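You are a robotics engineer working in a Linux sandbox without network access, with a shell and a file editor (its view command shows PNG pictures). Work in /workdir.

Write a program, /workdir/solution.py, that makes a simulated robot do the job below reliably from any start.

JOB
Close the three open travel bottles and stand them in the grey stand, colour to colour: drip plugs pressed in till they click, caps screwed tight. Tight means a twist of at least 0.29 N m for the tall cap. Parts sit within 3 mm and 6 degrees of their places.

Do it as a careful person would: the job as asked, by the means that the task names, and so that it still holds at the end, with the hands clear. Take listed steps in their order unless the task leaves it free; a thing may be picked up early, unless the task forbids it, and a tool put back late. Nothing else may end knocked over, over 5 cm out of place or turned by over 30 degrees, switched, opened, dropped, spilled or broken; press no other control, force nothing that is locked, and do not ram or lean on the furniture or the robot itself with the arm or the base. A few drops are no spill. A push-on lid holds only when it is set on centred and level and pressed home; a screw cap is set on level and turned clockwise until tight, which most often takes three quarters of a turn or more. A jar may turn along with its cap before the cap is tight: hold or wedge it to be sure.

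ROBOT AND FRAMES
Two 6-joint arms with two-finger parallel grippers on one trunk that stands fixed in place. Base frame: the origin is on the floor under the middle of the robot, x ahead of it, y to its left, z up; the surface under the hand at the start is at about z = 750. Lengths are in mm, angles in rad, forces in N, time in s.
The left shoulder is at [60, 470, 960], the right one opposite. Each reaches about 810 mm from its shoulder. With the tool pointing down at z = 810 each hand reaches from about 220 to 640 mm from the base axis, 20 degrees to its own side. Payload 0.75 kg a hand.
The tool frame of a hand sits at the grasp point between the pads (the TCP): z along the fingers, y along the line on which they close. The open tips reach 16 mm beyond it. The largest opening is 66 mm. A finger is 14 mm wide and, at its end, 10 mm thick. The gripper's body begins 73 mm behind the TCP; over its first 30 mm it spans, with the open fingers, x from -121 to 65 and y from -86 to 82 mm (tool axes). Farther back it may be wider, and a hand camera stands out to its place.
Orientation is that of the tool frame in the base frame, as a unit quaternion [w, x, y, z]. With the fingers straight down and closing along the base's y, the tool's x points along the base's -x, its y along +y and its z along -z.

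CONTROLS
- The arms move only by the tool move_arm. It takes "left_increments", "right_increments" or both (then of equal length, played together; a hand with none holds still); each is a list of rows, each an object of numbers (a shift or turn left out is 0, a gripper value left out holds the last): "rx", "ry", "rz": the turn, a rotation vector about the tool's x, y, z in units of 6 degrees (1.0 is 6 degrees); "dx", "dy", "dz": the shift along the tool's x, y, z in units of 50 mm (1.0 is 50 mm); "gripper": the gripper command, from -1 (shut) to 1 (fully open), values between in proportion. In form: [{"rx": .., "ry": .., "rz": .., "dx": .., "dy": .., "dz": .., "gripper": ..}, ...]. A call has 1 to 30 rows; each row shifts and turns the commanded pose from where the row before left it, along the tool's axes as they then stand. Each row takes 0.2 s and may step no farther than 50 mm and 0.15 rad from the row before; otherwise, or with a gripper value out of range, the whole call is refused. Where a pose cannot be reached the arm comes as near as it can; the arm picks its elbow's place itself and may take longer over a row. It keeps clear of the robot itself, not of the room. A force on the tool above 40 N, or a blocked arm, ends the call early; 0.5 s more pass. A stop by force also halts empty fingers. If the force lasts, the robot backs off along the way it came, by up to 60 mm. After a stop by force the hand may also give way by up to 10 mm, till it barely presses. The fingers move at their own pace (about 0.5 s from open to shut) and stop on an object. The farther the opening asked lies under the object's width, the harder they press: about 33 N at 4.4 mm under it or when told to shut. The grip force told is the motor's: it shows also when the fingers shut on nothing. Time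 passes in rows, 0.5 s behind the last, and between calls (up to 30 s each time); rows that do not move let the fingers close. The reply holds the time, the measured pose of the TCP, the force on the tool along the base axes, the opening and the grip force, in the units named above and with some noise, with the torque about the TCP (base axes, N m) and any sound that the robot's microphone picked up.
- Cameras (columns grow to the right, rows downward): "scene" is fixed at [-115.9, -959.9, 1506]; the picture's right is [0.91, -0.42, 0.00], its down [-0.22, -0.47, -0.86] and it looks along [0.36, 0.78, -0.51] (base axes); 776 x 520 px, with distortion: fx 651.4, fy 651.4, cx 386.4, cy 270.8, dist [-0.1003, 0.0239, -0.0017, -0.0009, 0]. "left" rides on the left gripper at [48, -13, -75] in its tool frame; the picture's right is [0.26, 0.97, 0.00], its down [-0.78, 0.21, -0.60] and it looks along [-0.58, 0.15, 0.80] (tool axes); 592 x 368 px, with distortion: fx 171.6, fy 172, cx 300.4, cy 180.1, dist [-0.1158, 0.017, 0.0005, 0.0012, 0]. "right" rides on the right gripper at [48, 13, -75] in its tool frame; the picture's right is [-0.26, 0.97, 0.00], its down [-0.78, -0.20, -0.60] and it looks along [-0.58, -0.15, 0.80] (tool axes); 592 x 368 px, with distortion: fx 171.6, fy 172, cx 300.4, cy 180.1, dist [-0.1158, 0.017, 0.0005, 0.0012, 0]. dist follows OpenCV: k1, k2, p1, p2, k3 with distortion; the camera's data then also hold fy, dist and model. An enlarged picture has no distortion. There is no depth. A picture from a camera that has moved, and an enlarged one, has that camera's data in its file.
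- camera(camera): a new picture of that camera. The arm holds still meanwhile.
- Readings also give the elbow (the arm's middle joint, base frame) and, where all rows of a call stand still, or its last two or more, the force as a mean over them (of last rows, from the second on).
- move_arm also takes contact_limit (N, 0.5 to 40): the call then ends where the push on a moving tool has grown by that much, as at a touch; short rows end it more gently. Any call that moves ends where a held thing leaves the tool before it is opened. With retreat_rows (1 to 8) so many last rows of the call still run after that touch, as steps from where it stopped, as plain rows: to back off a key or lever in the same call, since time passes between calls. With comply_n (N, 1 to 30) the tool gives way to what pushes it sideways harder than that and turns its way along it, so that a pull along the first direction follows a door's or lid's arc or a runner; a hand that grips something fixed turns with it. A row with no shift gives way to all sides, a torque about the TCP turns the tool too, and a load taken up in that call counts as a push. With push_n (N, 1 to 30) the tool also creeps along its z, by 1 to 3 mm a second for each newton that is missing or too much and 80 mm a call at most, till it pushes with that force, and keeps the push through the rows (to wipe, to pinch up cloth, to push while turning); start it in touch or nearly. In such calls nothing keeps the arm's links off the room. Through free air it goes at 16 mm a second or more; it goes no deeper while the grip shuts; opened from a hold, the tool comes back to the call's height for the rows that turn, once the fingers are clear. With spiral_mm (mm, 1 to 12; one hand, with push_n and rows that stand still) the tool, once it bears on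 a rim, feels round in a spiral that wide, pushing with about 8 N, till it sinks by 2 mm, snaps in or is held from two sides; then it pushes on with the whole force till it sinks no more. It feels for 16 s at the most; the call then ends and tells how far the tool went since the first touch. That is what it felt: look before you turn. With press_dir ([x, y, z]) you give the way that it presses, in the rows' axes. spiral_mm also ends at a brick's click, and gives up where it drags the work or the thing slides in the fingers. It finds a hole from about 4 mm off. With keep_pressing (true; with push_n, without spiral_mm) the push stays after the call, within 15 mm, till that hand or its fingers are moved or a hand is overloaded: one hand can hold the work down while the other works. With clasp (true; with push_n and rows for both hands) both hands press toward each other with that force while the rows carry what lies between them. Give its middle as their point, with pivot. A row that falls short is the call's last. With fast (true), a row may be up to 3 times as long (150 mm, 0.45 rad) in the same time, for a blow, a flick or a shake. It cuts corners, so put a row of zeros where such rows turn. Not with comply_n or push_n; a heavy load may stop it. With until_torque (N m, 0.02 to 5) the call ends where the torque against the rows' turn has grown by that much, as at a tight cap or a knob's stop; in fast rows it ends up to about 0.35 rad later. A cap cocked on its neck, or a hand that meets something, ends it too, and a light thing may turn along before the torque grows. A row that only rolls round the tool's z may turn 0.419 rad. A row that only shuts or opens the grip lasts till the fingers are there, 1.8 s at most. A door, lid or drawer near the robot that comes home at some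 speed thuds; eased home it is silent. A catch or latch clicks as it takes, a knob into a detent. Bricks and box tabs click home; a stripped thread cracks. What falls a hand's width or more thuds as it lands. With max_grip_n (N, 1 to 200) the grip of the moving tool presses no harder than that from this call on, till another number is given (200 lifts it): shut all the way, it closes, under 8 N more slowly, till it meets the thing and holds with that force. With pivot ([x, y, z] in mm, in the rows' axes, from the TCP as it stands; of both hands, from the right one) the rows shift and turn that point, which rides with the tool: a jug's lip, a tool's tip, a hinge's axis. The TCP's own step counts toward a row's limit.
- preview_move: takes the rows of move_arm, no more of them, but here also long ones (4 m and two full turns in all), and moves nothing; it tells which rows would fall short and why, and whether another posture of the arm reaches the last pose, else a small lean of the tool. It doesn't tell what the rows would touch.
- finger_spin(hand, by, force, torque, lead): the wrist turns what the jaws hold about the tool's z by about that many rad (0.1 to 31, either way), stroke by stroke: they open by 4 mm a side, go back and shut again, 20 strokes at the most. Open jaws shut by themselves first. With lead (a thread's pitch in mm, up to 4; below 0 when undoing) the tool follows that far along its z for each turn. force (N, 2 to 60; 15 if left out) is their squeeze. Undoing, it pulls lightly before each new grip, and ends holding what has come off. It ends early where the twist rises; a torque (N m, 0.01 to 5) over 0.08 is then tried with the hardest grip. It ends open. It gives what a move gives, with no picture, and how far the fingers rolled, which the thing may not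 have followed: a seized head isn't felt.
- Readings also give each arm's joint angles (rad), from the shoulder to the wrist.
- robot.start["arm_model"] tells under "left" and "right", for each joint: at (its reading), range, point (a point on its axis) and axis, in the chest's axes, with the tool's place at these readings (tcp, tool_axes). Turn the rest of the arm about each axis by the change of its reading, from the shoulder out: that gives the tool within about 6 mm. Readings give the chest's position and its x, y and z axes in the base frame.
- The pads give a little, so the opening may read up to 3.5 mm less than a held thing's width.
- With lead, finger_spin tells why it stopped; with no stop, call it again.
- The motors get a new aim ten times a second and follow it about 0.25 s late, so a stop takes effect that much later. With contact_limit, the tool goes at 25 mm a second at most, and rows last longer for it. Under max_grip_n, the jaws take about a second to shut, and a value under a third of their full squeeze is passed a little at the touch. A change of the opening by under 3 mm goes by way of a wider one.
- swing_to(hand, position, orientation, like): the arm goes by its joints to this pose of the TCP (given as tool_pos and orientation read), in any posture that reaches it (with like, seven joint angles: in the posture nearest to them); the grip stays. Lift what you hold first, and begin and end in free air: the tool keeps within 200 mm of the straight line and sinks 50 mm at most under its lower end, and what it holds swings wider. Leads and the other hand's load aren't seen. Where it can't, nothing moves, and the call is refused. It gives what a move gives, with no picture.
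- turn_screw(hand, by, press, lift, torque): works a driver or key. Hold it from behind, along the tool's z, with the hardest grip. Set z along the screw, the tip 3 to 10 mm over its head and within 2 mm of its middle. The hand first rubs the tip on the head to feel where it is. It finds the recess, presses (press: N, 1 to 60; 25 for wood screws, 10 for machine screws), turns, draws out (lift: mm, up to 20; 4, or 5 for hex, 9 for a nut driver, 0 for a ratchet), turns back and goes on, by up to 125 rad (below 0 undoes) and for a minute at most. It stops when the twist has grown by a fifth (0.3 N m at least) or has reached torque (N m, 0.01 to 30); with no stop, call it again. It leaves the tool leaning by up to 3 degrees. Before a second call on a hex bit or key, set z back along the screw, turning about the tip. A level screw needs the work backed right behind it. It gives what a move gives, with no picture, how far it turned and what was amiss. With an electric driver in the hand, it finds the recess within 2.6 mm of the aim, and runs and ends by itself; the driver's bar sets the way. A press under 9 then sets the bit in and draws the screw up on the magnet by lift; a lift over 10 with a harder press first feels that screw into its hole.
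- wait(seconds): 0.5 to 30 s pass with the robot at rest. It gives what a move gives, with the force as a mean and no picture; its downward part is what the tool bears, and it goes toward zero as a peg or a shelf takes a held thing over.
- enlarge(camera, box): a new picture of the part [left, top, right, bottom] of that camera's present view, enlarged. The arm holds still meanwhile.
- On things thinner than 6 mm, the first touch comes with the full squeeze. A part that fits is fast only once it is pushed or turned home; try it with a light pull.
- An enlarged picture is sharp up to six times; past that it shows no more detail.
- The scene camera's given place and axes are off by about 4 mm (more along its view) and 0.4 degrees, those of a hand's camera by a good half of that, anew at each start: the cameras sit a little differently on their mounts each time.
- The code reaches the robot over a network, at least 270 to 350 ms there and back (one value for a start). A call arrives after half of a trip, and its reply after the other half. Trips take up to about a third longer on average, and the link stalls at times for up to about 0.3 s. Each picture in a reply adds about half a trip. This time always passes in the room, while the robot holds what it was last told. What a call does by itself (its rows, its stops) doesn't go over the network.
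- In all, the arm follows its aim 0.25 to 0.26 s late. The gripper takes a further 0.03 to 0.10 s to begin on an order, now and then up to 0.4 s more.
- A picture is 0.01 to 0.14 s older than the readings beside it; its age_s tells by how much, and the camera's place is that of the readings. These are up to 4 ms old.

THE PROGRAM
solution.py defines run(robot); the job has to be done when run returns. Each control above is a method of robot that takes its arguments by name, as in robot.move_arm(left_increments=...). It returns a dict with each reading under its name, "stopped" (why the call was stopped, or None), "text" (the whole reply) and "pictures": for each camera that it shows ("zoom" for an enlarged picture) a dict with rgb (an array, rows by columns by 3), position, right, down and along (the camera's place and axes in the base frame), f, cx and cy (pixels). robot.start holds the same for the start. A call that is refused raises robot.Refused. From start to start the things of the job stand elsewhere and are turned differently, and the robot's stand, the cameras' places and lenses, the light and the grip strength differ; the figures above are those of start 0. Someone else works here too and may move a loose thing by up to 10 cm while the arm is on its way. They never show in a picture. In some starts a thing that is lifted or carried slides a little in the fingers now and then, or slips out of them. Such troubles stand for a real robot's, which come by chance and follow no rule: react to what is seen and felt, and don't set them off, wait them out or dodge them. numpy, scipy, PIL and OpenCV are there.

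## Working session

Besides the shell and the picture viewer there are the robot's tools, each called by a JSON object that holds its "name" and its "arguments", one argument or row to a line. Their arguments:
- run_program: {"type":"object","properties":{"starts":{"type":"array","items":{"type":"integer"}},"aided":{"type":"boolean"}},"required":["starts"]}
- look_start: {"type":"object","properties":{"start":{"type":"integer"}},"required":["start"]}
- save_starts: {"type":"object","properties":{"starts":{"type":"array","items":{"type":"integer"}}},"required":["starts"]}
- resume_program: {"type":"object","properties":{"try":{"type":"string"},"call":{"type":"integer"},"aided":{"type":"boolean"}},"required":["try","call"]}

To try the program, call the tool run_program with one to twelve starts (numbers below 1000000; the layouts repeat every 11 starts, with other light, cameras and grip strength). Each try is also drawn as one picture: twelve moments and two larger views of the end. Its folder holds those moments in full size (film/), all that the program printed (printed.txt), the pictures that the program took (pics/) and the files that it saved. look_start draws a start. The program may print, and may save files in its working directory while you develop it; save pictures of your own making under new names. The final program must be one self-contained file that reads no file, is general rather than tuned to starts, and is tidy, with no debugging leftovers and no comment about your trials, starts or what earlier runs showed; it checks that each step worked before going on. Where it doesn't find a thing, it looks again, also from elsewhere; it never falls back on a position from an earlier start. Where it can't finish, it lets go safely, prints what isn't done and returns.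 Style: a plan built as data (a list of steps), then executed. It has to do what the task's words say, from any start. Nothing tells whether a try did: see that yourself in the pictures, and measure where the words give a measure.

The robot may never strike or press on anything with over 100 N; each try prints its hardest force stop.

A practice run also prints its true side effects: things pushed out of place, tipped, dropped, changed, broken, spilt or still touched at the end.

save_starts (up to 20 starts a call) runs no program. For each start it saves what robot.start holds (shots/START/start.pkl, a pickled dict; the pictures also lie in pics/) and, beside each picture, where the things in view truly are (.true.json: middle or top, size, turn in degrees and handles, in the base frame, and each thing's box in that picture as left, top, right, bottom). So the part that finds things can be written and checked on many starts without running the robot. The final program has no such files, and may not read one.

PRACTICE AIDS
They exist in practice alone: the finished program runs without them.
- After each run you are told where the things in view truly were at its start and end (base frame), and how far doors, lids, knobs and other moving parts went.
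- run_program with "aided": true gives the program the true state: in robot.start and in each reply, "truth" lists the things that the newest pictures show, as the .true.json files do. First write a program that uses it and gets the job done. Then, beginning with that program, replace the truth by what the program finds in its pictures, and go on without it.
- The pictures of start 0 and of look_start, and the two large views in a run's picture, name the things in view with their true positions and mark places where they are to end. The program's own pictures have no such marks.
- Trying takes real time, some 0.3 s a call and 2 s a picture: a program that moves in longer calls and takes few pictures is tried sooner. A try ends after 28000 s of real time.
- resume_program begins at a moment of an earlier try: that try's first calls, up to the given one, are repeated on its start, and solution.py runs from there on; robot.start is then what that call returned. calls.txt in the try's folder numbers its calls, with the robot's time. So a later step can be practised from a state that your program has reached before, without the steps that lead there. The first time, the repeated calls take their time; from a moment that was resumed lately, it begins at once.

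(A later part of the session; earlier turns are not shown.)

```bash
cd /workdir/runs/011_start1; wc -l debug.txt; head -150 debug.txt | cut -c1-200
```

```text
757 debug.txt
[0 0] STEP find the stand
[3 4] STEP tie the left hand and its camera to the stand
[34 68] left n 9 zero [ -1.3   5.9   2.1  11.5 -16.2  45.7] mount [-0.2  2.  -0.8] err [0.5 0.2 0.4 0.3 0.4 0.7 1.5 0.4 0.2]
[34 68] STEP tie the right hand and its camera to the stand
[66 140] right n 10 zero [ -0.4   3.9  -2.7  37.5 -11.9   7. ] mount [ 0.7  1.3 -3. ] err [0.1 0.4 0.1 0.2 0.2 0.3 0.2 0.1 0.2 0.2]
[66 140] STEP find the bottles, plugs and caps
[66 140] SEARCH all
[76 154]   rec [562.4 -67.4 804. ] 0.08 n=3 the blue bottle at [568.7 -84.7 795.3] tilt 0.2 az 18 | err [ 173.1 -232.4   -0.7] tilt 0 yaw 174
[79 154]   rec [389.8 147.3 804. ] 0.80 n=3 the blue bottle at [392.8 145.4 796.7] tilt 0.4 az 52 | err [-1.  -0.9  0.7] tilt 0 yaw 174
[82 154]   rec [577.3 -52.3 765. ] 0.95 n=3 the blue cap at [586.2 -47.5 764.5] tilt 0.5 az 74 | err [ 0.9 -0.2 -1.5] tilt 0 yaw -98
[85 154]   rec [ 441.6 -353.4  765. ] 1.00 n=3 the blue plug at [ 445.9 -357.   756.4] tilt 117.6 az -84 | err [ 0.3 -1.6 -2.6] tilt 117 yaw -141
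[87 154]   rec [ 315.2 -297.3  804. ] 0.11 n=2 the pink bottle at [ 309.9 -292.6  802.1] tilt 0.4 az 125 | err [-125.2  -36.3    0.1] tilt 0 yaw -65
[90 154]   rec [ 434.9 -254.4  804. ] 0.89 n=3 the pink bottle at [ 433.7 -255.   802.8] tilt 0.3 az 17 | err [-1.2  0.4  0.8] tilt 0 yaw -65
[92 154]   rec [ 312.2 -297.3  765. ] 0.92 n=2 the pink cap at [ 311.5 -295.8  770.4] tilt 0.4 az -79 | err [ 0.3  0.6 -1.6] tilt 0 yaw 130
[95 154]   rec [454.2 -38.3 765. ] 0.94 n=3 the pink plug at [454.6 -36.7 765.7] tilt 1.1 az -148 | err [ 0.4  0.5 -1.3] tilt 0 yaw 66
[98 154]   rec [447.4  66.7 804. ] 0.06 n=3 the green bottle at [442.7  65.6 801.4] tilt 0.1 az -89 | err [-98.7 230.   -0.6] tilt 0 yaw -29
[101 154]   rec [ 548.2 -163.5  804. ] 0.79 n=3 the green bottle at [ 543.6 -163.6  799.9] tilt 0.6 az 61 | err [ 0.4 -0.  -2.1] tilt 0 yaw -29
[104 154]   rec [450.4  69.7 765. ] 0.98 n=3 the green cap at [452.4  71.6 767.8] tilt 0.8 az -111 | err [ 2.   2.9 -4.2] tilt 0 yaw -22
[107 154]   rec [ 326.  -147.2  765. ] 0.97 n=3 the green plug at [ 326.9 -147.9  765.6] tilt 0.6 az -170 | err [-0.2  0.3 -1.4] tilt 0 yaw -41
[107 154]    found the blue bottle at [392.8 145.4 796. ] tilt 0.0 az 0 | err [-1.  -0.9  0. ] tilt 0 yaw 174
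[107 154]    found the pink bottle at [ 433.7 -255.   802. ] tilt 0.0 az 0 | err [-1.2  0.4  0. ] tilt 0 yaw -65
[107 154]    found the green bottle at [ 543.6 -163.6  799.9] tilt 0.6 az 61 | err [ 0.4 -0.  -2.1] tilt 0 yaw -29
[107 154]    found the blue plug at [ 445.9 -357.   758.8] tilt 117.6 az -84 | err [ 0.3 -1.6 -0.2] tilt 117 yaw -141
[107 154]    found the pink plug at [454.6 -36.7 767.5] tilt 0.0 az 0 | err [0.4 0.5 0.5] tilt 0 yaw 66
[107 154]    found the green plug at [ 326.9 -147.9  767.5] tilt 0.0 az 0 | err [-0.2  0.3  0.5] tilt 0 yaw -41
[107 154]    found the blue cap at [586.2 -47.5 766.5] tilt 0.0 az 0 | err [ 0.9 -0.2  0.5] tilt 0 yaw -98
[107 154]    found the pink cap at [ 311.5 -295.8  770.4] tilt 0.4 az -79 | err [ 0.3  0.6 -1.6] tilt 0 yaw 130
[107 154]    found the green cap at [452.4  71.6 772.5] tilt 0.0 az 0 | err [2.  2.9 0.5] tilt 0 yaw -22
[107 154] STEP stand the green bottle in its hole
[110 154] PLAN toward_seat the green bottle right g15 lean 14 hd 29 c 0.0+0.0 to [ 395.2 -166.7  762. ] g15 sweep 0 []
[111 193]    close_in
[112 197]       go r n15 z 882.1 e [-0.5 -0.6 -0.6] [-0.3  0.2 -0.3] F [-5.3 -1.9  0. ]
[114 198]   fit r 0.89 d [-1.2 -0.3  2.3] the green bottle at [ 542.4 -163.9  802.2] tilt 0.3 az 13 | err [-0.8 -0.3  0.2] tilt 0 yaw -29
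[115 200]       go r n1 z 882.7 e [ 2.   0.9 -2.1] [0.  0.1 0.2] F [ 5.2  4.2 -0.5]
[116 201]       go r n1 z 883.8 e [ 1.3  0.7 -1.1] [0.  0.1 0.1] F [ 6.6  3.1 -0.9]
[117 203]       go r n7 z 828.0 e [1.9 0.5 0.4] [ 0.2 -0.6 -0. ] F [-4.8 -3.8  0.4]
[118 203]   fit r 0.78 d [ 0.1  0.1 -0.7] the green bottle at [ 542.5 -163.8  801.5] tilt 0.2 az -0 | err [-0.7 -0.2 -0.5] tilt 0 yaw -29
[119 205]       go r n3 z 820.1 e [1.4 0.8 0.9] [ 0.5 -0.2 -0.5] F [-4.8 -2.7  1.4]
[120 206]       go r n1 z 815.6 e [-2.6 -1.2 -3.6] [-0.3  0.4 -0. ] F [-0.5 -0.4  0.5]
[121 208]     shut r 34.2 33.4
[124 213]   load 0.82/1 dfoot [-1.9 -0.2  0.6] dtilt 1.9 w 34.2 the green bottle at [ 396.9 -163.6  854.7] tilt 2.6 az -141 | err [-0.3  0.1 -0.3] tilt 1 yaw -14
[125 213]   seat [ 395.4 -166.5  762.1] d [0.2 0.2 0.1]
[125 213]    sink
[126 215]       go r n2 z 863.7 e [-0.6 -0.5  0.1] [-0.1  0.   0.2] F [-3.2 -3.3  0. ]
[127 217]       go r n4 z 850.1 e [ 0.2 -0.5 -0.6] [-0.1 -0.   0.2] F [ 0.1 -0.2  1.4]
[128 218]       go r n2 z 843.6 e [-0.1 -0.6 -1.1] [ 0.  -0.2 -0.2] F [ 0.8 -0.2  0.9]
[129 220]       go r n1 z 844.3 e [-0.2  0.1 -0.3] [-0.   0.1 -0.2] F [-3.3 -2.5  0.1]
[130 221]       go r n4 z 836.4 e [0.1 0.4 0.7] [ 0.2  0.3 -0.2] F [0.9 1.  1.8]
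[131 224]       go r n7 z 821.5 e [0.9 0.3 1.9] [-0.   0.3 -0.1] F [-0.5 -1.6  6.9]
[131 224]    sink -> True
[131 224]    let_go
[134 229]       go r n9 z 891.5 e [0.1 0.5 1.5] [ 0.2 -0.3  0.2] F [ 0.   0.2 -2.8]
[135 229]   fit r 0.80 d [-1.4 -1.2  1.1] the green bottle at [ 394.9 -167.3  809. ] tilt 0.2 az -21 | err [-0.3 -0.6  1. ] tilt 0 yaw -14
[135 229] STEP press the green drip plug in till it clicks
[138 229] PLAN toward_seat the green plug right g0 lean 0 hd 15 c 0.0+0.8 to [ 395.  -167.4  845.8] g0 sweep 0 []
[138 229]    close_in
[139 238]       go r n7 z 871.3 e [ 0.2 -0.4  1.3] [ 0.2 -0.1  0.2] F [-1.7 -3.3 -0.1]
[140 240]       go r n5 z 815.3 e [-0.3  0.1 -0.2] [-0.1  0.3 -0.1] F [0.3 0.6 1.1]
[142 241]   fit r 1.00 d [0.3 0.1 0.4] the green plug at [ 327.1 -147.8  767.9] tilt 0.2 az 74 | err [0.1 0.4 0.9] tilt 0 yaw -41
[143 243]       go r n1 z 816.7 e [0.3 0.4 0.9] [ 0.   0.2 -0.1] F [ 0.6 -0.2 -2.8]
[144 245]       go r n5 z 787.9 e [0.9 0.1 0.4] [-0.  -0.2 -0.3] F [ 0.5 -0.4  1.3]
[145 245]   fit r 1.00 d [ 0.3 -0.3 -0.4] the green plug at [ 327.4 -148.1  767.5] tilt 0.3 az 98 | err [0.4 0.1 0.5] tilt 0 yaw -41
[146 247]       go r n2 z 783.2 e [-0.1  0.2 -0.1] [0.  0.1 0.3] F [-0.2  0.9  1.4]
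[147 248]     shut r 11.6 33.5
[150 253]   load 0.81/1 dfoot [-0.9 -0.1  0.8] dtilt 3.0 w 11.6 the green plug at [ 372.5 -143.9  893.2] tilt 3.1 az -133 | err [ 0.5 -0.1 -1.8] tilt 0 yaw -11
[151 253]   fit r 0.89 d [-0.   0.8  0.5] the green bottle at [ 394.9 -166.6  809.6] tilt 0.1 az -6 | err [-0.3  0.2  1.6] tilt 0 yaw -14
[151 253]   seat [ 394.9 -166.6  845.8] d [-0.1  0.8  0. ]
[151 253]    sink
[152 256]       go r n4 z 906.6 e [-0.1  0.5 -0.5] [ 0.2  0.  -0.1] F [-3.6 -2.5  0.2]
[153 258]       go r n4 z 889.7 e [ 1.6  1.  -0.6] [ 0.1 -0.1 -0.1] F [0.  0.2 2.1]
[154 259]       go r n2 z 884.1 e [ 0.8 -0.1 -0.2] [ 0.1 -0.2  0. ] F [ 0.7 -0.6  1.8]
[155 260]       go r n1 z 884.1 e [ 0.4  1.1 -0.2] [-0.  -0.2  0.2] F [-3.2 -3.1 -0.8]
[156 262]       go r n1 z 884.3 e [-0.8  0.4 -0. ] [-0.   0.3  0.2] F [ 3.6  2.9 -0.8]
[157 263]       go r n1 z 884.2 e [ 0.  -0.7 -0.1] [-0.3  0.1  0.2] F [ 3.8  3.6 -0.8]
[158 265]       go r n4 z 875.2 e [-0.1 -0.7 -0.1] [ 0.  -0.2  0.2] F [-0.1 -0.1  2.4]
[159 266]       go r n3 z 873.3 e [1.6 0.7 2.2] [ 0.5 -0.3 -0. ] F [-2.1 -2.   1.3]
[159 266]    sink -> True
[159 266]    press
[160 268]    >> snap 
[160 268]       go r n2 z 871.9 e [ 0.1 -0.8  0.1] [-0.1  0.1 -0.1] F [ 1.5  1.1 10.6] push 6 M 0.04 other 0.04 Fo [-0.3, -0.2, -0.6]
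[161 269]       go r n2 z 871.9 e [ 0.5 -0.5  0.1] [-0.  -0.1 -0.1] F [-0.5 -0.6  7.5]
[161 269]    press -> True
[161 269]    let_go
[164 273]       go r n5 z 905.0 e [0.2 0.5 0.9] [ 0.3 -0.1 -0.1] F [ 0.4  0.5 -1.8]
[165 273]   fit r 1.00 d [-2.3 -1.   1.8] the green plug at [ 394.9 -167.2  857.9] tilt 0.9 az -163 | err [-0.3 -0.5 -0.1] tilt 0 yaw -11
[165 273] STEP set the green cap on its bottle
[168 273] PLAN toward_seat the green cap right g30 lean 30 hd 60 c 0.1+0.1 to [ 395.  -167.4  843. ] g30 sweep 0 []
[168 273]    close_in
[169 281]       go r n11 z 828.0 e [-0.5 -1.   2.4] [ 0.1  0.1 -0.4] F [-4.5 -5.2  0.6]
[171 282]   fit r 0.87 d [-2.  -2.6 -1.2] the green cap at [450.4  69.  771.3] tilt 0.4 az -123 | err [ 0.   0.2 -0.7] tilt 0 yaw -22
[172 284]       go r n1 z 823.6 e [-1.1 -0.6 -0.7] [-0.2  0.   0.1] F [ 4.5  6.6 -2.2]
[173 286]       go r n6 z 789.7 e [0.3 0.8 0.4] [ 0.3  0.3 -0.1] F [-3.6 -6.8  1.7]
[174 286]   fit r 0.75 d [ 0.1 -0.   0.2] the green cap at [450.5  68.9 771.4] tilt 0.2 az -132 | err [ 0.1  0.2 -0.6] tilt 0 yaw -22
[175 288]       go r n3 z 784.6 e [ 0.6 -0.1 -0.1] [ 0.3  0.  -0.2] F [-3.6 -7.4  1. ]
[176 289]     shut r 27.6 32.7
[179 295]   load 0.83/1 dfoot [ 0.3 -0.1 -0.3] dtilt 1.1 w 27.6 the green cap at [ 366.3 -151.9  903.3] tilt 1.2 az 51 | err [1.2 1.  0.3] tilt 1 yaw -22
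[180 295]   fit r 0.84 d [-0.1 -0.1  0.5] the green plug at [ 394.8 -167.3  858.4] tilt 0.4 az -146 | err [-0.4 -0.6  0.4] tilt 0 yaw -11
[180 295]   seat [ 394.8 -167.3  843. ] d [-0.2  0.1  0. ]
[180 295]    sink
[181 298]       go r n4 z 914.4 e [ 0.2 -0.5  0. ] [-0.1  0.   0. ] F [-3.5 -1.6  0.6]
[182 300]       go r n5 z 892.7 e [-0.3 -0.2  0.3] [ 0.1 -0.2  0.2] F [1.3 0.7 1.3]
[183 301]       go r n2 z 886.3 e [-0.3  0.2 -0.2] [ 0.1 -0.2  0.2] F [0.5 0.3 1.2]
[184 303]       go r n4 z 876.6 e [-0.8 -0.7 -0.8] [-0.4  0.2  0.3] F [-2.3 -0.6  1. ]
[185 304]       go r n3 z 872.4 e [ 0.2 -0.1  2. ] [-0.1 -0.   0.3] F [-0.3 -1.3  5.6]
[185 304]    sink -> True
[185 304]    let_go
[188 309]       go r n6 z 913.5 e [1.9 0.5 1.5] [ 0.1 -0.2 -0.1] F [ 2.8  3.  -1.5]
[189 309]   fit r 0.83 d [1.  1.  0.3] the green cap at [ 395.9 -166.4  859.7] tilt 0.5 az -120 | err [ 0.8  0.3 -0.3] tilt 0 yaw -22
[189 309] STEP screw the green cap tight
[192 309] PLAN screwing the green bottle left g74 lean 74 hd -45 c 0.2+0.6 to [ 395.9 -166.4  843.2] g20 sweep 90 []
[192 309]    screw
[193 316]       go r n14 z 1028.5 e [ 0.   0.8 -1.1] [ 0.1 -0.2 -0.3] F [-3.6  0.3 -1.8]
[193 316]    close_in
[199 326]       go l n4 z 828.4 e [ 1.3  1.2 -1.9] [ 0.2  0.2 -0. ] F [-2.4  5.3  2.6]
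[201 327]   fit l 0.82 d [ 6.2 -3.3 -2.6] the green bottle at [ 401.1 -170.6  806.5] tilt 0.1 az 80 | err [ 5.9 -3.9 -1.5] tilt 0 yaw -13
[202 328]       go l n1 z 827.8 e [-0.9 -0.1  0.1] [0.1 0.1 0.2] F [-1.8  5.   2.5]
[203 331]       go l n6 z 808.5 e [ 0.9  1.1 -0.3] [-0.1  0.2  0.3] F [-3.6  7.2  3. ]
[204 331]   fit l 0.74 d [-3.7  2.4  0.6] the green bottle at [ 397.4 -168.1  807.1] tilt 0.1 az 28 | err [ 2.2 -1.4 -0.9] tilt 0 yaw -13
[205 333]       go l n2 z 806.6 e [ 0.1 -0.  -0.2] [-0.2  0.1 -0.1] F [-3.3  6.8  3.3]
[206 334]     shut l 33.7 32.8
[206 334]    close_in
[208 343]       go r n23 z 913.4 e [ 0.7 -0.9 -1.6] [-0.5 -0.1  0.1] F [-4.2 -2.6  0.9]
[209 343]   fit r 0.84 d [-0.8 -1.6  0.3] the green cap at [ 395.2 -168.   860. ] tilt 1.1 az 125 | err [-0.  -0.3  0. ] tilt 0 yaw -22
[210 344]       go r n1 z 915.5 e [ 1.1 -0.7  0.1] [-0.1  0.   0.3] F [ 6.3  3.6 -0.4]
[211 346]       go r n5 z 880.0 e [-0.3 -0.5 -1.1] [-0.3  0.1 -0.1] F [ 0.8 -0.7  1.6]
[212 346]   fit r 0.80 d [-0.2  0.2 -0.3] the green cap at [ 395.  -167.8  859.7] tilt 1.1 az 135 | err [-0.2 -0.1 -0.3] tilt 0 yaw -22
[213 348]       go r n2 z 876.0 e [-0.4 -0.7 -0.1] [-0.3  0.3 -0.1] F [ 4.8  3.5 -0.9]
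[214 350]     shut r 27.8 33.3
[215 352]       go r n4 z 875.4 e [-0.7 -0.3 -0.4] [-0.4 -0.3 -0.1] F [5.7 4.4 1.1] push 3 M 0.12 other 0.05 Fo [0.4, -0.2, 0.2]
[216 354]       go r n4 z 875.5 e [-0.6 -0.4 -0.1] [-0.  -0.3 -0.2] F [4.7 4.5 1.4] push 3 M 0.06 other 0.04 Fo [1.0, 0.1, 1.5]
[217 356]       go r n4 z 875.1 e [-0.6 -0.3 -0.1] [-0.2 -0.3 -0. ] F [5.6 4.4 0.9] push 3 M 0.07 other -0.02 Fo [-0.1, 2.5, 2.3]
[220 361]       go r n12 z 875.8 e [-0.4  0.8  0.6] [ 0.2 -0.1  0. ] F [-4.4 -2.6  0.6]
[221 363]     shut r 27.6 33.5
[222 365]       go r n4 z 875.5 e [ 0.2 -0.4  0.5] [-0.2 -0.3 -0.1] F [4.1 3.9 1.7] push 3 M 0.09 other 0.00 Fo [-1.6, 3.3, 1.9]
[223 366]       go r n4 z 875.6 e [ 0.  -0.8  0.8] [-0.1 -0.3  0.1] F [4.4 2.3 1.4] push 3 M 0.08 other -0.04 Fo [-1.6, 3.2, 2.2]
[224 368]       go r n4 z 875.2 e [-0.3 -1.   0.7] [ 0.  -0.4  0.1] F [5.2 4.  2. ] push 3 M 0.07 other 0.04 Fo [-1.1, 2.9, 2.7]
[227 374]       go r n12 z 873.7 e [ 0.5 -0.3 -0.8] [-0.  -0.1 -0.1] F [-4.5 -3.   0.4]
[228 376]     shut r 27.4 32.8
[229 378]       go r n4 z 873.4 e [ 0.5 -1.1 -0.8] [-0.1 -0.3 -0.4] F [6.3 4.7 0.4] push 3 M 0.10 other 0.03 Fo [-1.6, 2.0, 2.4]
[230 379]       go r n4 z 873.2 e [ 0.3 -1.4 -0.7] [-0.2 -0.3 -0.5] F [ 5.1  4.7 -1.1] push 3 M 0.06 other 0.02 Fo [-1.9, 3.5, 2.8]
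[231 381]       go r n4 z 873.1 e [-0.1 -1.7 -0.6] [-0.  -0.3 -0.2] F [5.7 3.3 0.8] push 3 M 0.06 other 0.04 Fo [-1.1, 1.7, 1.5]
[234 387]       go r n12 z 873.5 e [-0.2 -0.2 -0.1] [ 0.1 -0.2 -0.1] F [-4.  -3.  -0.1]
[235 389]     shut r 27.5 32.8
[236 390]       go r n4 z 873.3 e [ 0.1 -0.9 -0.1] [-0.1 -0.3 -0.3] F [5.3 3.5 1.3] push 3 M 0.10 other 0.01 Fo [-0.8, 2.4, 0.9]
[237 392]       go r n4 z 873.0 e [-0.3 -0.9 -0.1] [-0.1 -0.4 -0.4] F [4.6 3.9 1. ] push 3 M 0.07 other 0.02 Fo [-1.1, 1.4, 1.0]
[238 394]       go r n4 z 873.1 e [-0.4 -1.2  0.3] [ 0.1 -0.5 -0.1] F [5.  3.8 1.2] push 3 M 0.07 other 0.06 Fo [0.8, 1.0, 1.6]
[241 400]       go r n12 z 872.3 e [-0.3 -0.1 -0.5] [-0.  -0.   0.2] F [-4.4 -2.2  0.3]
[242 401]     shut r 27.7 32.5
[243 403]       go r n4 z 872.0 e [-0.5 -0.9 -0.6] [-0.3 -0.4  0. ] F [5.  3.4 1.7] push 3 M 0.10 other -0.01 Fo [-1.4, 2.5, 3.6]
[244 405]       go r n4 z 872.0 e [-0.6 -0.9 -0.5] [-0.2 -0.4 -0.2] F [5.  4.3 1.8] push 3 M 0.11 other 0.00 Fo [-1.1, 2.2, 1.9]
```

```bash
cd /workdir/runs/011_start1; sed -n 151,185p debug.txt | cut -c1-170; echo ...; sed -n '186,$p' debug.txt | grep -v " go \|close_in\|let_go\|  seat\|  sink$\| rec " | cut -c1-175 | head -120
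```

```text
[245 406]       go r n4 z 871.9 e [-0.6 -2.8 -0.5] [-0.4 -0.5  0.8] F [4.9 3.  1.9] push 3 M 0.55 other -0.39 Fo [-0.6, 2.5, 1.2]
[248 412]       go r n12 z 872.2 e [ 0.5 -0.8 -0.3] [-0.  -0.1 -0.2] F [-3.6 -2.8  0.3]
[249 414]     shut r 27.3 33.1
[250 415]       go r n2 z 872.2 e [-0.4 -1.3 -0.3] [-0.  -0.4  0.5] F [5.3 2.7 2.4] push 3 M 0.54 other -0.31 Fo [-0.7, 0.5, 0.7]
[251 416]       go r n2 z 872.2 e [-2.1 -0.7 -0.2] [-0.1 -1.   1.7] F [5.2 4.  3. ] push 3 M 0.78 other -0.58 Fo [1.1, 0.2, 0.9]
[251 416]    screw -> 480.00000000000006
[251 416]    let_go
[254 421]       go r n7 z 915.1 e [-0.7 -0.  -0.3] [-0.1 -0.1  0.1] F [-4.3 -4.2  0.1]
[254 421]    let_go
[257 426]       go l n7 z 824.1 e [ 0.9  1.6 -3.6] [ 0.4  0.3 -0. ] F [ 2.8 -4.8 -3.1]
[258 426]   fit r 0.82 d [-3.4 -1.  -0.8] the green cap at [ 394.1 -169.1  855.7] tilt 0.4 az 7 | err [-0.1 -0.3 -0.3] tilt 0 yaw -130
[258 426] PRINT Setback while trying to screw the green cap tight: the green cap does not sit square
[271 448] PLAN toward_seat the green cap right g0 lean 0 hd -173 c 0.2+0.1 to [ 397.5 -168.1  843. ] g0 sweep 0 []
[271 448]    close_in
[272 454]       go r n14 z 908.3 e [ 0.5 -1.5 -0.4] [-0.   0.2 -0. ] F [-2.9 -3.2 -0.7]
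[273 454]   fit r 0.78 d [ 0.5  0.2 -0.7] the green cap at [ 394.6 -168.9  855. ] tilt 0.4 az -17 | err [ 0.4 -0.2 -1. ] tilt 0 yaw -130
[274 457]       go r n5 z 868.7 e [-2.3 -2.6 -4.1] [-0.3  0.2 -0.3] F [1.  0.5 1.7]
[275 457]   fit r 0.68 d [0.5 0.1 0.1] the green cap at [ 395.2 -168.8  855.1] tilt 0.7 az -10 | err [ 1.  -0.  -0.9] tilt 0 yaw -130
[276 459]       go r n2 z 868.1 e [-0.7  0.8  0. ] [-0.1  0.1  0.3] F [-3.9 -2.2  1. ]
[277 460]       go r n1 z 866.3 e [-1.9 -0.6 -1.8] [0.1 0.2 0.3] F [ 4.3  3.9 -1.4]
[278 462]     shut r 27.5 33.5
[283 469]   load 0.67/7 dfoot [-0.2 -0.4  1. ] dtilt 1.6 w 27.5 the green cap at [ 406.7 -139.5  900.4] tilt 1.6 az 1 | err [ 1.7 -0.9 -1.6] tilt 1 yaw -160
[284 469]   fit r 0.07 NONE the green plug at [ 394.9 -167.2  857.9] tilt 0.9 az -163 | err [ -60.3 -129.5   90.9] tilt 0 yaw 66
[284 469]   seat [ 394.9 -167.2  843. ] d [-2.5  0.9  0. ]
[284 469]    sink
[285 472]       go r n4 z 914.2 e [-0.7  0.5  0.1] [ 0.1  0.5 -0.4] F [ 3.9  5.3 -0.7]
[286 474]       go r n5 z 891.1 e [-0.4 -0.4 -1. ] [-0.2  0.2 -0. ] F [0.9 0.3 0.7]
[287 476]       go r n2 z 883.9 e [-0.6 -0.5 -2.2] [-0.1 -0.2  0.2] F [1.1 0.4 1.6]
[288 477]       go r n1 z 884.0 e [-0.6 -0.7 -2.1] [-0.3 -0.3  0.4] F [-2.8 -1.9 -0.9]
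[289 478]       go r n1 z 886.8 e [0.9 0.1 0.7] [ 0.1 -0.1 -0.1] F [-2.9 -2.  -1.3]
[290 479]       go r n1 z 884.4 e [-1.2 -1.  -1.7] [-0.   0.4 -0.1] F [1.1 0.  0.9]
[291 481]       go r n4 z 881.8 e [-0.8  0.3  4.7] [-0.   0.   0.3] F [-2.7 -2.  10.2]
[292 483]       go r n5 z 915.9 e [ 0.1 -0.   1.8] [-0.  -0.  -0.1] F [ 0.4  0.2 -2.3]
[292 483]    sink -> False
[294 485]   load 0.68/7 dfoot [ 0.1  0.  -0.6] dtilt 1.0 w 27.5 the green cap at [ 407.3 -138.6  904.2] tilt 0.3 az 35 | err [ 1.3 -0.  -0.8] tilt 1 yaw -160
...
[295 485]   fit r 0.04 NONE the green plug at [ 394.9 -167.2  857.9] tilt 0.9 az -163 | err [ -60.3 -129.5   90.9] tilt 0 yaw 66
[303 499]    sink -> True
[307 503]   fit r 0.79 d [ 0.6 -0.7 -2.8] the green cap at [ 395.6 -167.8  855.7] tilt 0.6 az 120 | err [ 0.4 -0.1 -0.3] tilt 0 yaw -160
[310 503] PLAN screwing the green bottle left g74 lean 74 hd -45 c 0.2+0.8 to [ 395.6 -167.8  839.2] g20 sweep 90 []
[310 503]    screw
[318 519]   fit l 0.82 d [ 3.1 -3.4 -0.6] the green bottle at [ 400.5 -171.5  806.5] tilt 0.1 az 35 | err [ 5.3 -3.8 -1.5] tilt 0 yaw -61
[321 523]   fit l 0.69 d [-4.3  2.9  0.4] the green bottle at [ 396.2 -168.6  806.9] tilt 0.3 az -13 | err [ 1.  -0.9 -1.1] tilt 0 yaw -61
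[321 523] PRINT Setback while trying to screw the green cap tight: the green bottle has been moved
[335 540] PLAN screwing the green bottle left g74 lean 74 hd -45 c 0.2+0.8 to [ 395.6 -167.8  839.2] g20 sweep 90 []
[335 540]    screw
[342 552]   fit l 0.74 d [ 3.  -2.7 -0.5] the green bottle at [ 399.2 -171.3  806.5] tilt 0.1 az 23 | err [ 3.9 -3.6 -1.5] tilt 0 yaw -61
[345 556]   fit l 0.65 d [-2.5  2.1  0.4] the green bottle at [ 396.7 -169.2  806.9] tilt 0.2 az -16 | err [ 1.5 -1.5 -1.1] tilt 0 yaw -61
[347 559]     shut l 32.8 33.1
[350 568]   fit r 0.80 d [ 0.3 -0.7  0.2] the green cap at [ 395.8 -168.5  855.9] tilt 0.9 az 155 | err [ 0.6 -0.8 -0.1] tilt 0 yaw -160
[353 571]   fit r 0.74 d [0.2 0.2 0. ] the green cap at [ 396.  -168.3  855.9] tilt 0.9 az 150 | err [-0.2 -0.6 -0.1] tilt 0 yaw -160
[355 574]     shut r 27.5 33.1
[356 576]    screw -> 29.999999999999996
[363 586]   fit r 0.80 d [-1.3  0.3 -0.9] the green cap at [ 395.6 -169.   855.6] tilt 0.6 az 8 | err [-0.6 -0.3 -0.4] tilt 0 yaw -160
[363 586] STEP stand the pink bottle in its hole
[366 586] PLAN toward_seat the pink bottle right g0 lean 0 hd 30 c 0.0+0.0 to [ 394.7 -106.7  762. ] g0 sweep 0 []
[366 586] PRINT Setback while trying to stand the pink bottle in its hole: the left arm has no clear way
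[379 610] PLAN toward_seat the pink bottle right g0 lean 0 hd 30 c 0.0+0.0 to [ 394.7 -106.7  762. ] g0 sweep 0 []
[382 619]   fit r 1.00 d [ 1.  -1.1  1. ] the pink bottle at [ 434.8 -256.1  803. ] tilt 0.2 az 0 | err [-0.1 -0.7  1. ] tilt 0 yaw -65
[385 623]   fit r 1.00 d [ 0.   0.1 -0.4] the pink bottle at [ 434.8 -256.   802.7] tilt 0.2 az 4 | err [-0.1 -0.6  0.7] tilt 0 yaw -65
[387 627]     shut r 34.0 33.0
[392 636]   load 1.00/1 dfoot [ 0.1 -0.1  0.4] dtilt 0.3 w 34.0 the pink bottle at [ 393.4 -107.1  848.5] tilt 0.5 az 103 | err [-0.3 -0.4  0.5] tilt 1 yaw -34
[402 652]    sink -> False
[404 653]   load 1.00/1 dfoot [ 5.9  1.1 -1. ] dtilt 5.3 w 33.9 the pink bottle at [ 393.6 -107.8  851.4] tilt 5.4 az 51 | err [-0.1 -1.   0.4] tilt 5 yaw -35
[413 667]    sink -> True
[417 672]   fit r 0.88 d [-1.9 -4.8 -0.4] the pink bottle at [ 394.  -109.2  808.9] tilt 0.1 az -39 | err [-0.8 -0.4  0.9] tilt 0 yaw -36
[417 672] STEP press the pink drip plug in till it clicks
[420 672] PLAN toward_seat the pink plug right g15 lean 15 hd 30 c 0.0+0.8 to [ 394.  -109.2  845.8] g15 sweep 0 []
[423 680]   fit r 0.95 d [-0.6 -1.  -0.4] the pink plug at [454.  -37.8 767.1] tilt 0.4 az -146 | err [-0.2 -0.5  0.1] tilt 0 yaw 66
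[425 683]   fit r 0.94 d [0.7 0.5 0.3] the pink plug at [454.7 -37.2 767.4] tilt 0.5 az -152 | err [0.5 0.  0.4] tilt 0 yaw 66
[427 686]     shut r 11.7 32.8
[430 691]   load 0.98/1 dfoot [-0.7  0.2 -0.4] dtilt 1.1 w 11.7 the pink plug at [370.8 -85.1 893.3] tilt 1.3 az -124 | err [0.2 0.8 0.3] tilt 1 yaw 81
[431 691]   fit r 0.91 d [-0.5  0.6  0.5] the pink bottle at [ 393.5 -108.6  809.4] tilt 0.2 az -22 | err [-1.3  0.1  1.4] tilt 0 yaw -36
[439 704]    sink -> True
[439 704]    press
[440 705]    >> snap 
[441 707]    press -> True
[445 711]   fit r 0.87 d [-2.1 -1.6  1.2] the pink plug at [ 394.5 -109.1  858.7] tilt 0.2 az 54 | err [-0.2 -0.4  0.7] tilt 0 yaw 82
[445 711] STEP set the pink cap on its bottle
[448 711] PLAN toward_seat the pink cap right g0 lean 0 hd 101 c 0.0+0.0 to [ 394.  -109.2  843. ] g0 sweep 0 []
[452 722]   fit r 0.76 d [ 1.1 -0.6  1.1] the pink cap at [ 312.6 -296.4  771.4] tilt 1.1 az -74 | err [ 1.4 -0.1 -0.6] tilt 0 yaw 130
[455 726]   fit r 0.76 d [-0.3  0.1  0.5] the pink cap at [ 312.3 -296.3  771.9] tilt 0.8 az -73 | err [ 1.1  0.  -0.1] tilt 0 yaw 130
[458 731]     shut r 27.4 32.7
[462 738]   load 0.81/1 dfoot [ 0.  -0.  -0.2] dtilt 0.2 w 27.4 the pink cap at [370.3 -88.5 901.1] tilt 0.4 az 29 | err [ 0.7  0.4 -0.9] tilt 1 yaw 147
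[463 738]   fit r 0.99 d [-0.4  0.5  0.7] the pink plug at [ 394.2 -108.7  859.4] tilt 0.5 az 21 | err [-0.6  0.1  1.4] tilt 0 yaw 82
[468 748]    sink -> False
[470 750]   load 0.83/1 dfoot [0.1 0.  0. ] dtilt 0.3 w 27.4 the pink cap at [369.3 -86.6 903.4] tilt 0.7 az 5 | err [ 0.7  0.3 -0.6] tilt 0 yaw 147
[471 750]   fit r 0.99 d [-0.6  0.9  0.6] the pink plug at [ 394.  -108.2  859.3] tilt 0.5 az 20 | err [-0.8 -0.5  1.3] tilt 0 yaw 81
[479 764]    sink -> False
[481 765]   load 0.78/1 dfoot [-0.1  0.1  0.1] dtilt 0.2 w 27.4 the pink cap at [370.7 -87.8 902.6] tilt 0.3 az -40 | err [ 0.2  0.1 -0.4] tilt 0 yaw 147
[482 765]   fit r 0.96 d [-0.5  1.2  0.6] the pink plug at [ 394.1 -107.9  859.3] tilt 0.4 az 24 | err [-0.7 -0.2  1.3] tilt 0 yaw 81
[490 779]    sink -> False
[492 781]   load 0.83/2 dfoot [-0.4 -0.1  1.7] dtilt 2.7 w 27.4 the pink cap at [371.6 -87.4 900. ] tilt 3.2 az 34 | err [ 2.1  0.5 -2. ] tilt 0 yaw 147
[493 781]   fit r 0.99 d [-0.2  1.3  0.6] the pink plug at [ 394.3 -107.8  859.3] tilt 0.5 az 22 | err [-0.4 -0.1  1.3] tilt 0 yaw 80
[501 795]    sink -> False
[505 800]   load 0.79/1 dfoot [ 0.4 -0.1 -0.6] dtilt 0.3 w 27.4 the pink cap at [370.5 -85.9 901.5] tilt 2.8 az 31 | err [ 0.9  1.  -1.5] tilt 0 yaw 147
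[506 800]   fit r 0.99 d [-0.1  1.7  0.8] the pink plug at [ 394.4 -107.5  859.5] tilt 0.6 az 15 | err [-0.3  0.2  1.5] tilt 0 yaw 80
[514 814]    sink -> False
[516 816]   load 0.83/2 dfoot [-0.3 -0.   1.4] dtilt 2.2 w 27.4 the pink cap at [371.8 -87.3 900.6] tilt 4.5 az 32 | err [ 2.3  0.6 -3.4] tilt 0 yaw 147
[517 816]   fit r 0.96 d [-0.3  1.1  0.6] the pink plug at [ 394.2 -108.   859.3] tilt 0.5 az 27 | err [-0.5 -0.3  1.3] tilt 0 yaw 80
[525 830]    sink -> False
[529 835]   load 0.80/1 dfoot [ 0.2  0.  -0.8] dtilt 1.1 w 27.4 the pink cap at [370.8 -86.  900.6] tilt 3.8 az 30 | err [ 1.2  0.9 -2.4] tilt 0 yaw 147
[530 835]   fit r 0.95 d [-0.1  1.4  0.7] the pink plug at [ 394.4 -107.7  859.4] tilt 0.6 az 16 | err [-0.3  0.   1.4] tilt 0 yaw 80
[537 848]    sink -> False
[539 850]   load 0.81/1 dfoot [-0.1  0.  -0.2] dtilt 0.7 w 27.4 the pink cap at [370.2 -86.5 902.3] tilt 3.0 az 28 | err [ 1.6  0.4 -1.7] tilt 0 yaw 147
[540 850]   fit r 0.98 d [-0.1  1.5  0.6] the pink plug at [ 394.4 -107.6  859.3] tilt 0.5 az 16 | err [-1.3  0.1  1.3] tilt 0 yaw 81
[548 864]    sink -> False
[548 864] PRINT Setback while trying to set the pink cap on its bottle: the pink cap keeps catching on the rim
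[550 866]    put_down
[553 872]   load 0.87/1 dfoot [ 0.   0.  -0.5] dtilt 1.2 w 27.4 the pink cap at [ 311.6 -297.1  812.1] tilt 2.1 az -8 | err [ 1.4  0.2 -0.9] tilt 0 yaw 132
[559 881]   fit r 0.77 d [-0.3  0.5  0.6] the pink cap at [ 311.1 -295.8  771.9] tilt 0.6 az -74 | err [ 1.   0.5 -0.1] tilt 0 yaw 132
[563 885] PLAN toward_seat the pink cap right g0 lean 1 hd 106 c 0.0+0.0 to [ 394.  -109.2  843. ] g0 sweep 0 []
[565 892]   fit r 0.78 d [-0.  0.  0.] the pink cap at [ 311.1 -295.8  772. ] tilt 0.8 az -82 | err [ 0.9  0.5 -0. ] tilt 0 yaw 132
[567 894]   fit r 0.69 d [-0.1 -0.1  0. ] the pink cap at [ 311.  -295.9  772. ] tilt 0.4 az -85 | err [ 0.8  0.4 -0. ] tilt 0 yaw 132
[569 898]     shut r 27.3 33.4
[573 905]   load 0.79/1 dfoot [ 1.1 -0.1 -0.1] dtilt 0.4 w 27.3 the pink cap at [370.  -87.4 901.7] tilt 0.6 az 42 | err [ 0.4 -0.5 -0.3] tilt 1 yaw 147
[574 905]   fit r 0.99 d [-1.3  0.7  0.6] the pink plug at [ 393.2 -108.4  859.3] tilt 0.5 az 19 | err [-1.5  0.3  1.3] tilt 0 yaw 80
[582 919]    sink -> True
[586 924]   fit r 0.84 d [ 0.4 -0.  -0.2] the pink cap at [ 394.3 -107.6  859.3] tilt 0.2 az -109 | err [ 0.6  0.1 -0.7] tilt 0 yaw 147
[586 924] STEP screw the pink cap tight
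[589 924] PLAN screwing the pink bottle left g74 lean 74 hd -60 c 0.0+0.5 to [ 394.3 -107.6  842.8] g10 sweep 60 []
[589 924]    screw
[595 938]   fit l 0.76 d [ 2.6 -2.3 -2.4] the pink bottle at [ 396.6 -111.5  806.5] tilt 0.1 az 77 | err [ 2.8 -3.8 -1.5] tilt 0 yaw -38
[598 942]   fit l 0.60 d [-1.   2.6  0.5] the pink bottle at [ 395.5 -108.9  807. ] tilt 0.1 az 30 | err [ 1.8 -1.2 -1. ] tilt 0 yaw -38
[600 945]     shut l 33.9 32.8
[602 951]   fit r 0.76 d [ 1.3 -1.   1.3] the pink cap at [ 395.6 -108.6  860.5] tilt 0.9 az -95 | err [-0.1 -0.9  0.5] tilt 0 yaw 147
[606 956]   fit r 0.77 d [ 0.6  0.1 -0.3] the pink cap at [ 396.3 -108.5  860.3] tilt 0.8 az -94 | err [0.5 0.2 0.3] tilt 0 yaw 147
[608 960]     shut r 27.7 33.0
[615 972]     shut r 28.0 33.2
[622 983]     shut r 27.7 32.7
[628 993]     shut r 28.0 33.2
[634 1003]     shut r 28.0 32.9
[640 1013]     shut r 27.6 32.8
[646 1023]     shut r 27.8 32.7
[652 1033]     shut r 27.9 33.1
[654 1036]    screw -> 465.00000000000006
[661 1046]   fit r 0.81 d [ 0.6 -0.1 -0.5] the pink cap at [ 396.2 -108.9  856. ] tilt 0.5 az -71 | err [ 0.5 -0.2 -0. ] tilt 0 yaw 51
[661 1046] STEP stand the blue bottle in its hole
[664 1046] PLAN toward_seat the blue bottle left g15 lean 15 hd -45 c 0.0+0.3 to [394.3 -46.7 762. ] g15 sweep 0 []
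[670 1064]   fit l 0.91 d [0.9 1.2 0.7] the blue bottle at [393.6 146.6 796.7] tilt 0.2 az 34 | err [-0.2  0.3  0.7] tilt 0 yaw 174
[672 1067]   fit l 0.66 d [ 0.4 -0.3 -0.8] the blue bottle at [394.  146.3 795.9] tilt 0.2 az 54 | err [ 0.2  0.1 -0.1] tilt 0 yaw 174
[674 1070]     shut l 33.7 32.6
[677 1076]   load 0.70/7 dfoot [-1.7 -0.2  0.3] dtilt 1.7 w 33.7 the blue bottle at [391.7 -46.3 849.7] tilt 1.4 az 110 | err [-0.6  0.4  0.7] tilt 0 yaw 159
[686 1090]    sink -> True
[690 1095]   fit l 0.87 d [-0.6  1.2  0.3] the blue bottle at [395.3 -47.5 809. ] tilt 0.2 az 73 | err [0.  0.2 1. ] tilt 0 yaw 160
[690 1095] STEP press the blue drip plug in till it clicks
[693 1095] PLAN toward_seat the blue plug right g81f lean 37 hd 96 c 0.5+1.3 to [395.4 -47.4 845.8] g81 sweep 0 []
[697 1112]   fit r 0.91 d [-0.1  0.5 -0.7] the blue plug at [ 445.9 -356.5  758.1] tilt 117.3 az -84 | err [ 0.2 -1.2 -0.9] tilt 117 yaw -141
[701 1116]   fit r 0.75 d [-0.1  0.3 -0.1] the blue plug at [ 445.8 -356.2  758. ] tilt 117.1 az -84 | err [ 0.1 -0.9 -1. ] tilt 117 yaw -141
[703 1120]     shut r 20.7 32.9
[703 1120] PRINT Setback while trying to press the blue drip plug in till it clicks: the fingers did not close on the blue plug
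[712 1132] PLAN toward_seat the blue plug right g81f lean 36 hd 96 c 0.5+1.3 to [395.4 -47.4 845.8] g81 sweep 0 []
[714 1141]   fit r 0.93 d [-0.7 -0.6  0.3] the blue plug at [ 445.1 -356.8  758.3] tilt 116.9 az -84 | err [ 0.4 -0.5 -0.7] tilt 117 yaw -140
[717 1145]   fit r 0.80 d [ 0.  -0.1 -0.2] the blue plug at [ 445.1 -356.9  758.1] tilt 116.9 az -84 | err [ 0.5 -0.6 -0.9] tilt 117 yaw -140
[720 1149]     shut r 20.9 33.0
[720 1149] PRINT Setback while trying to press the blue drip plug in till it clicks: the fingers did not close on the blue plug
```

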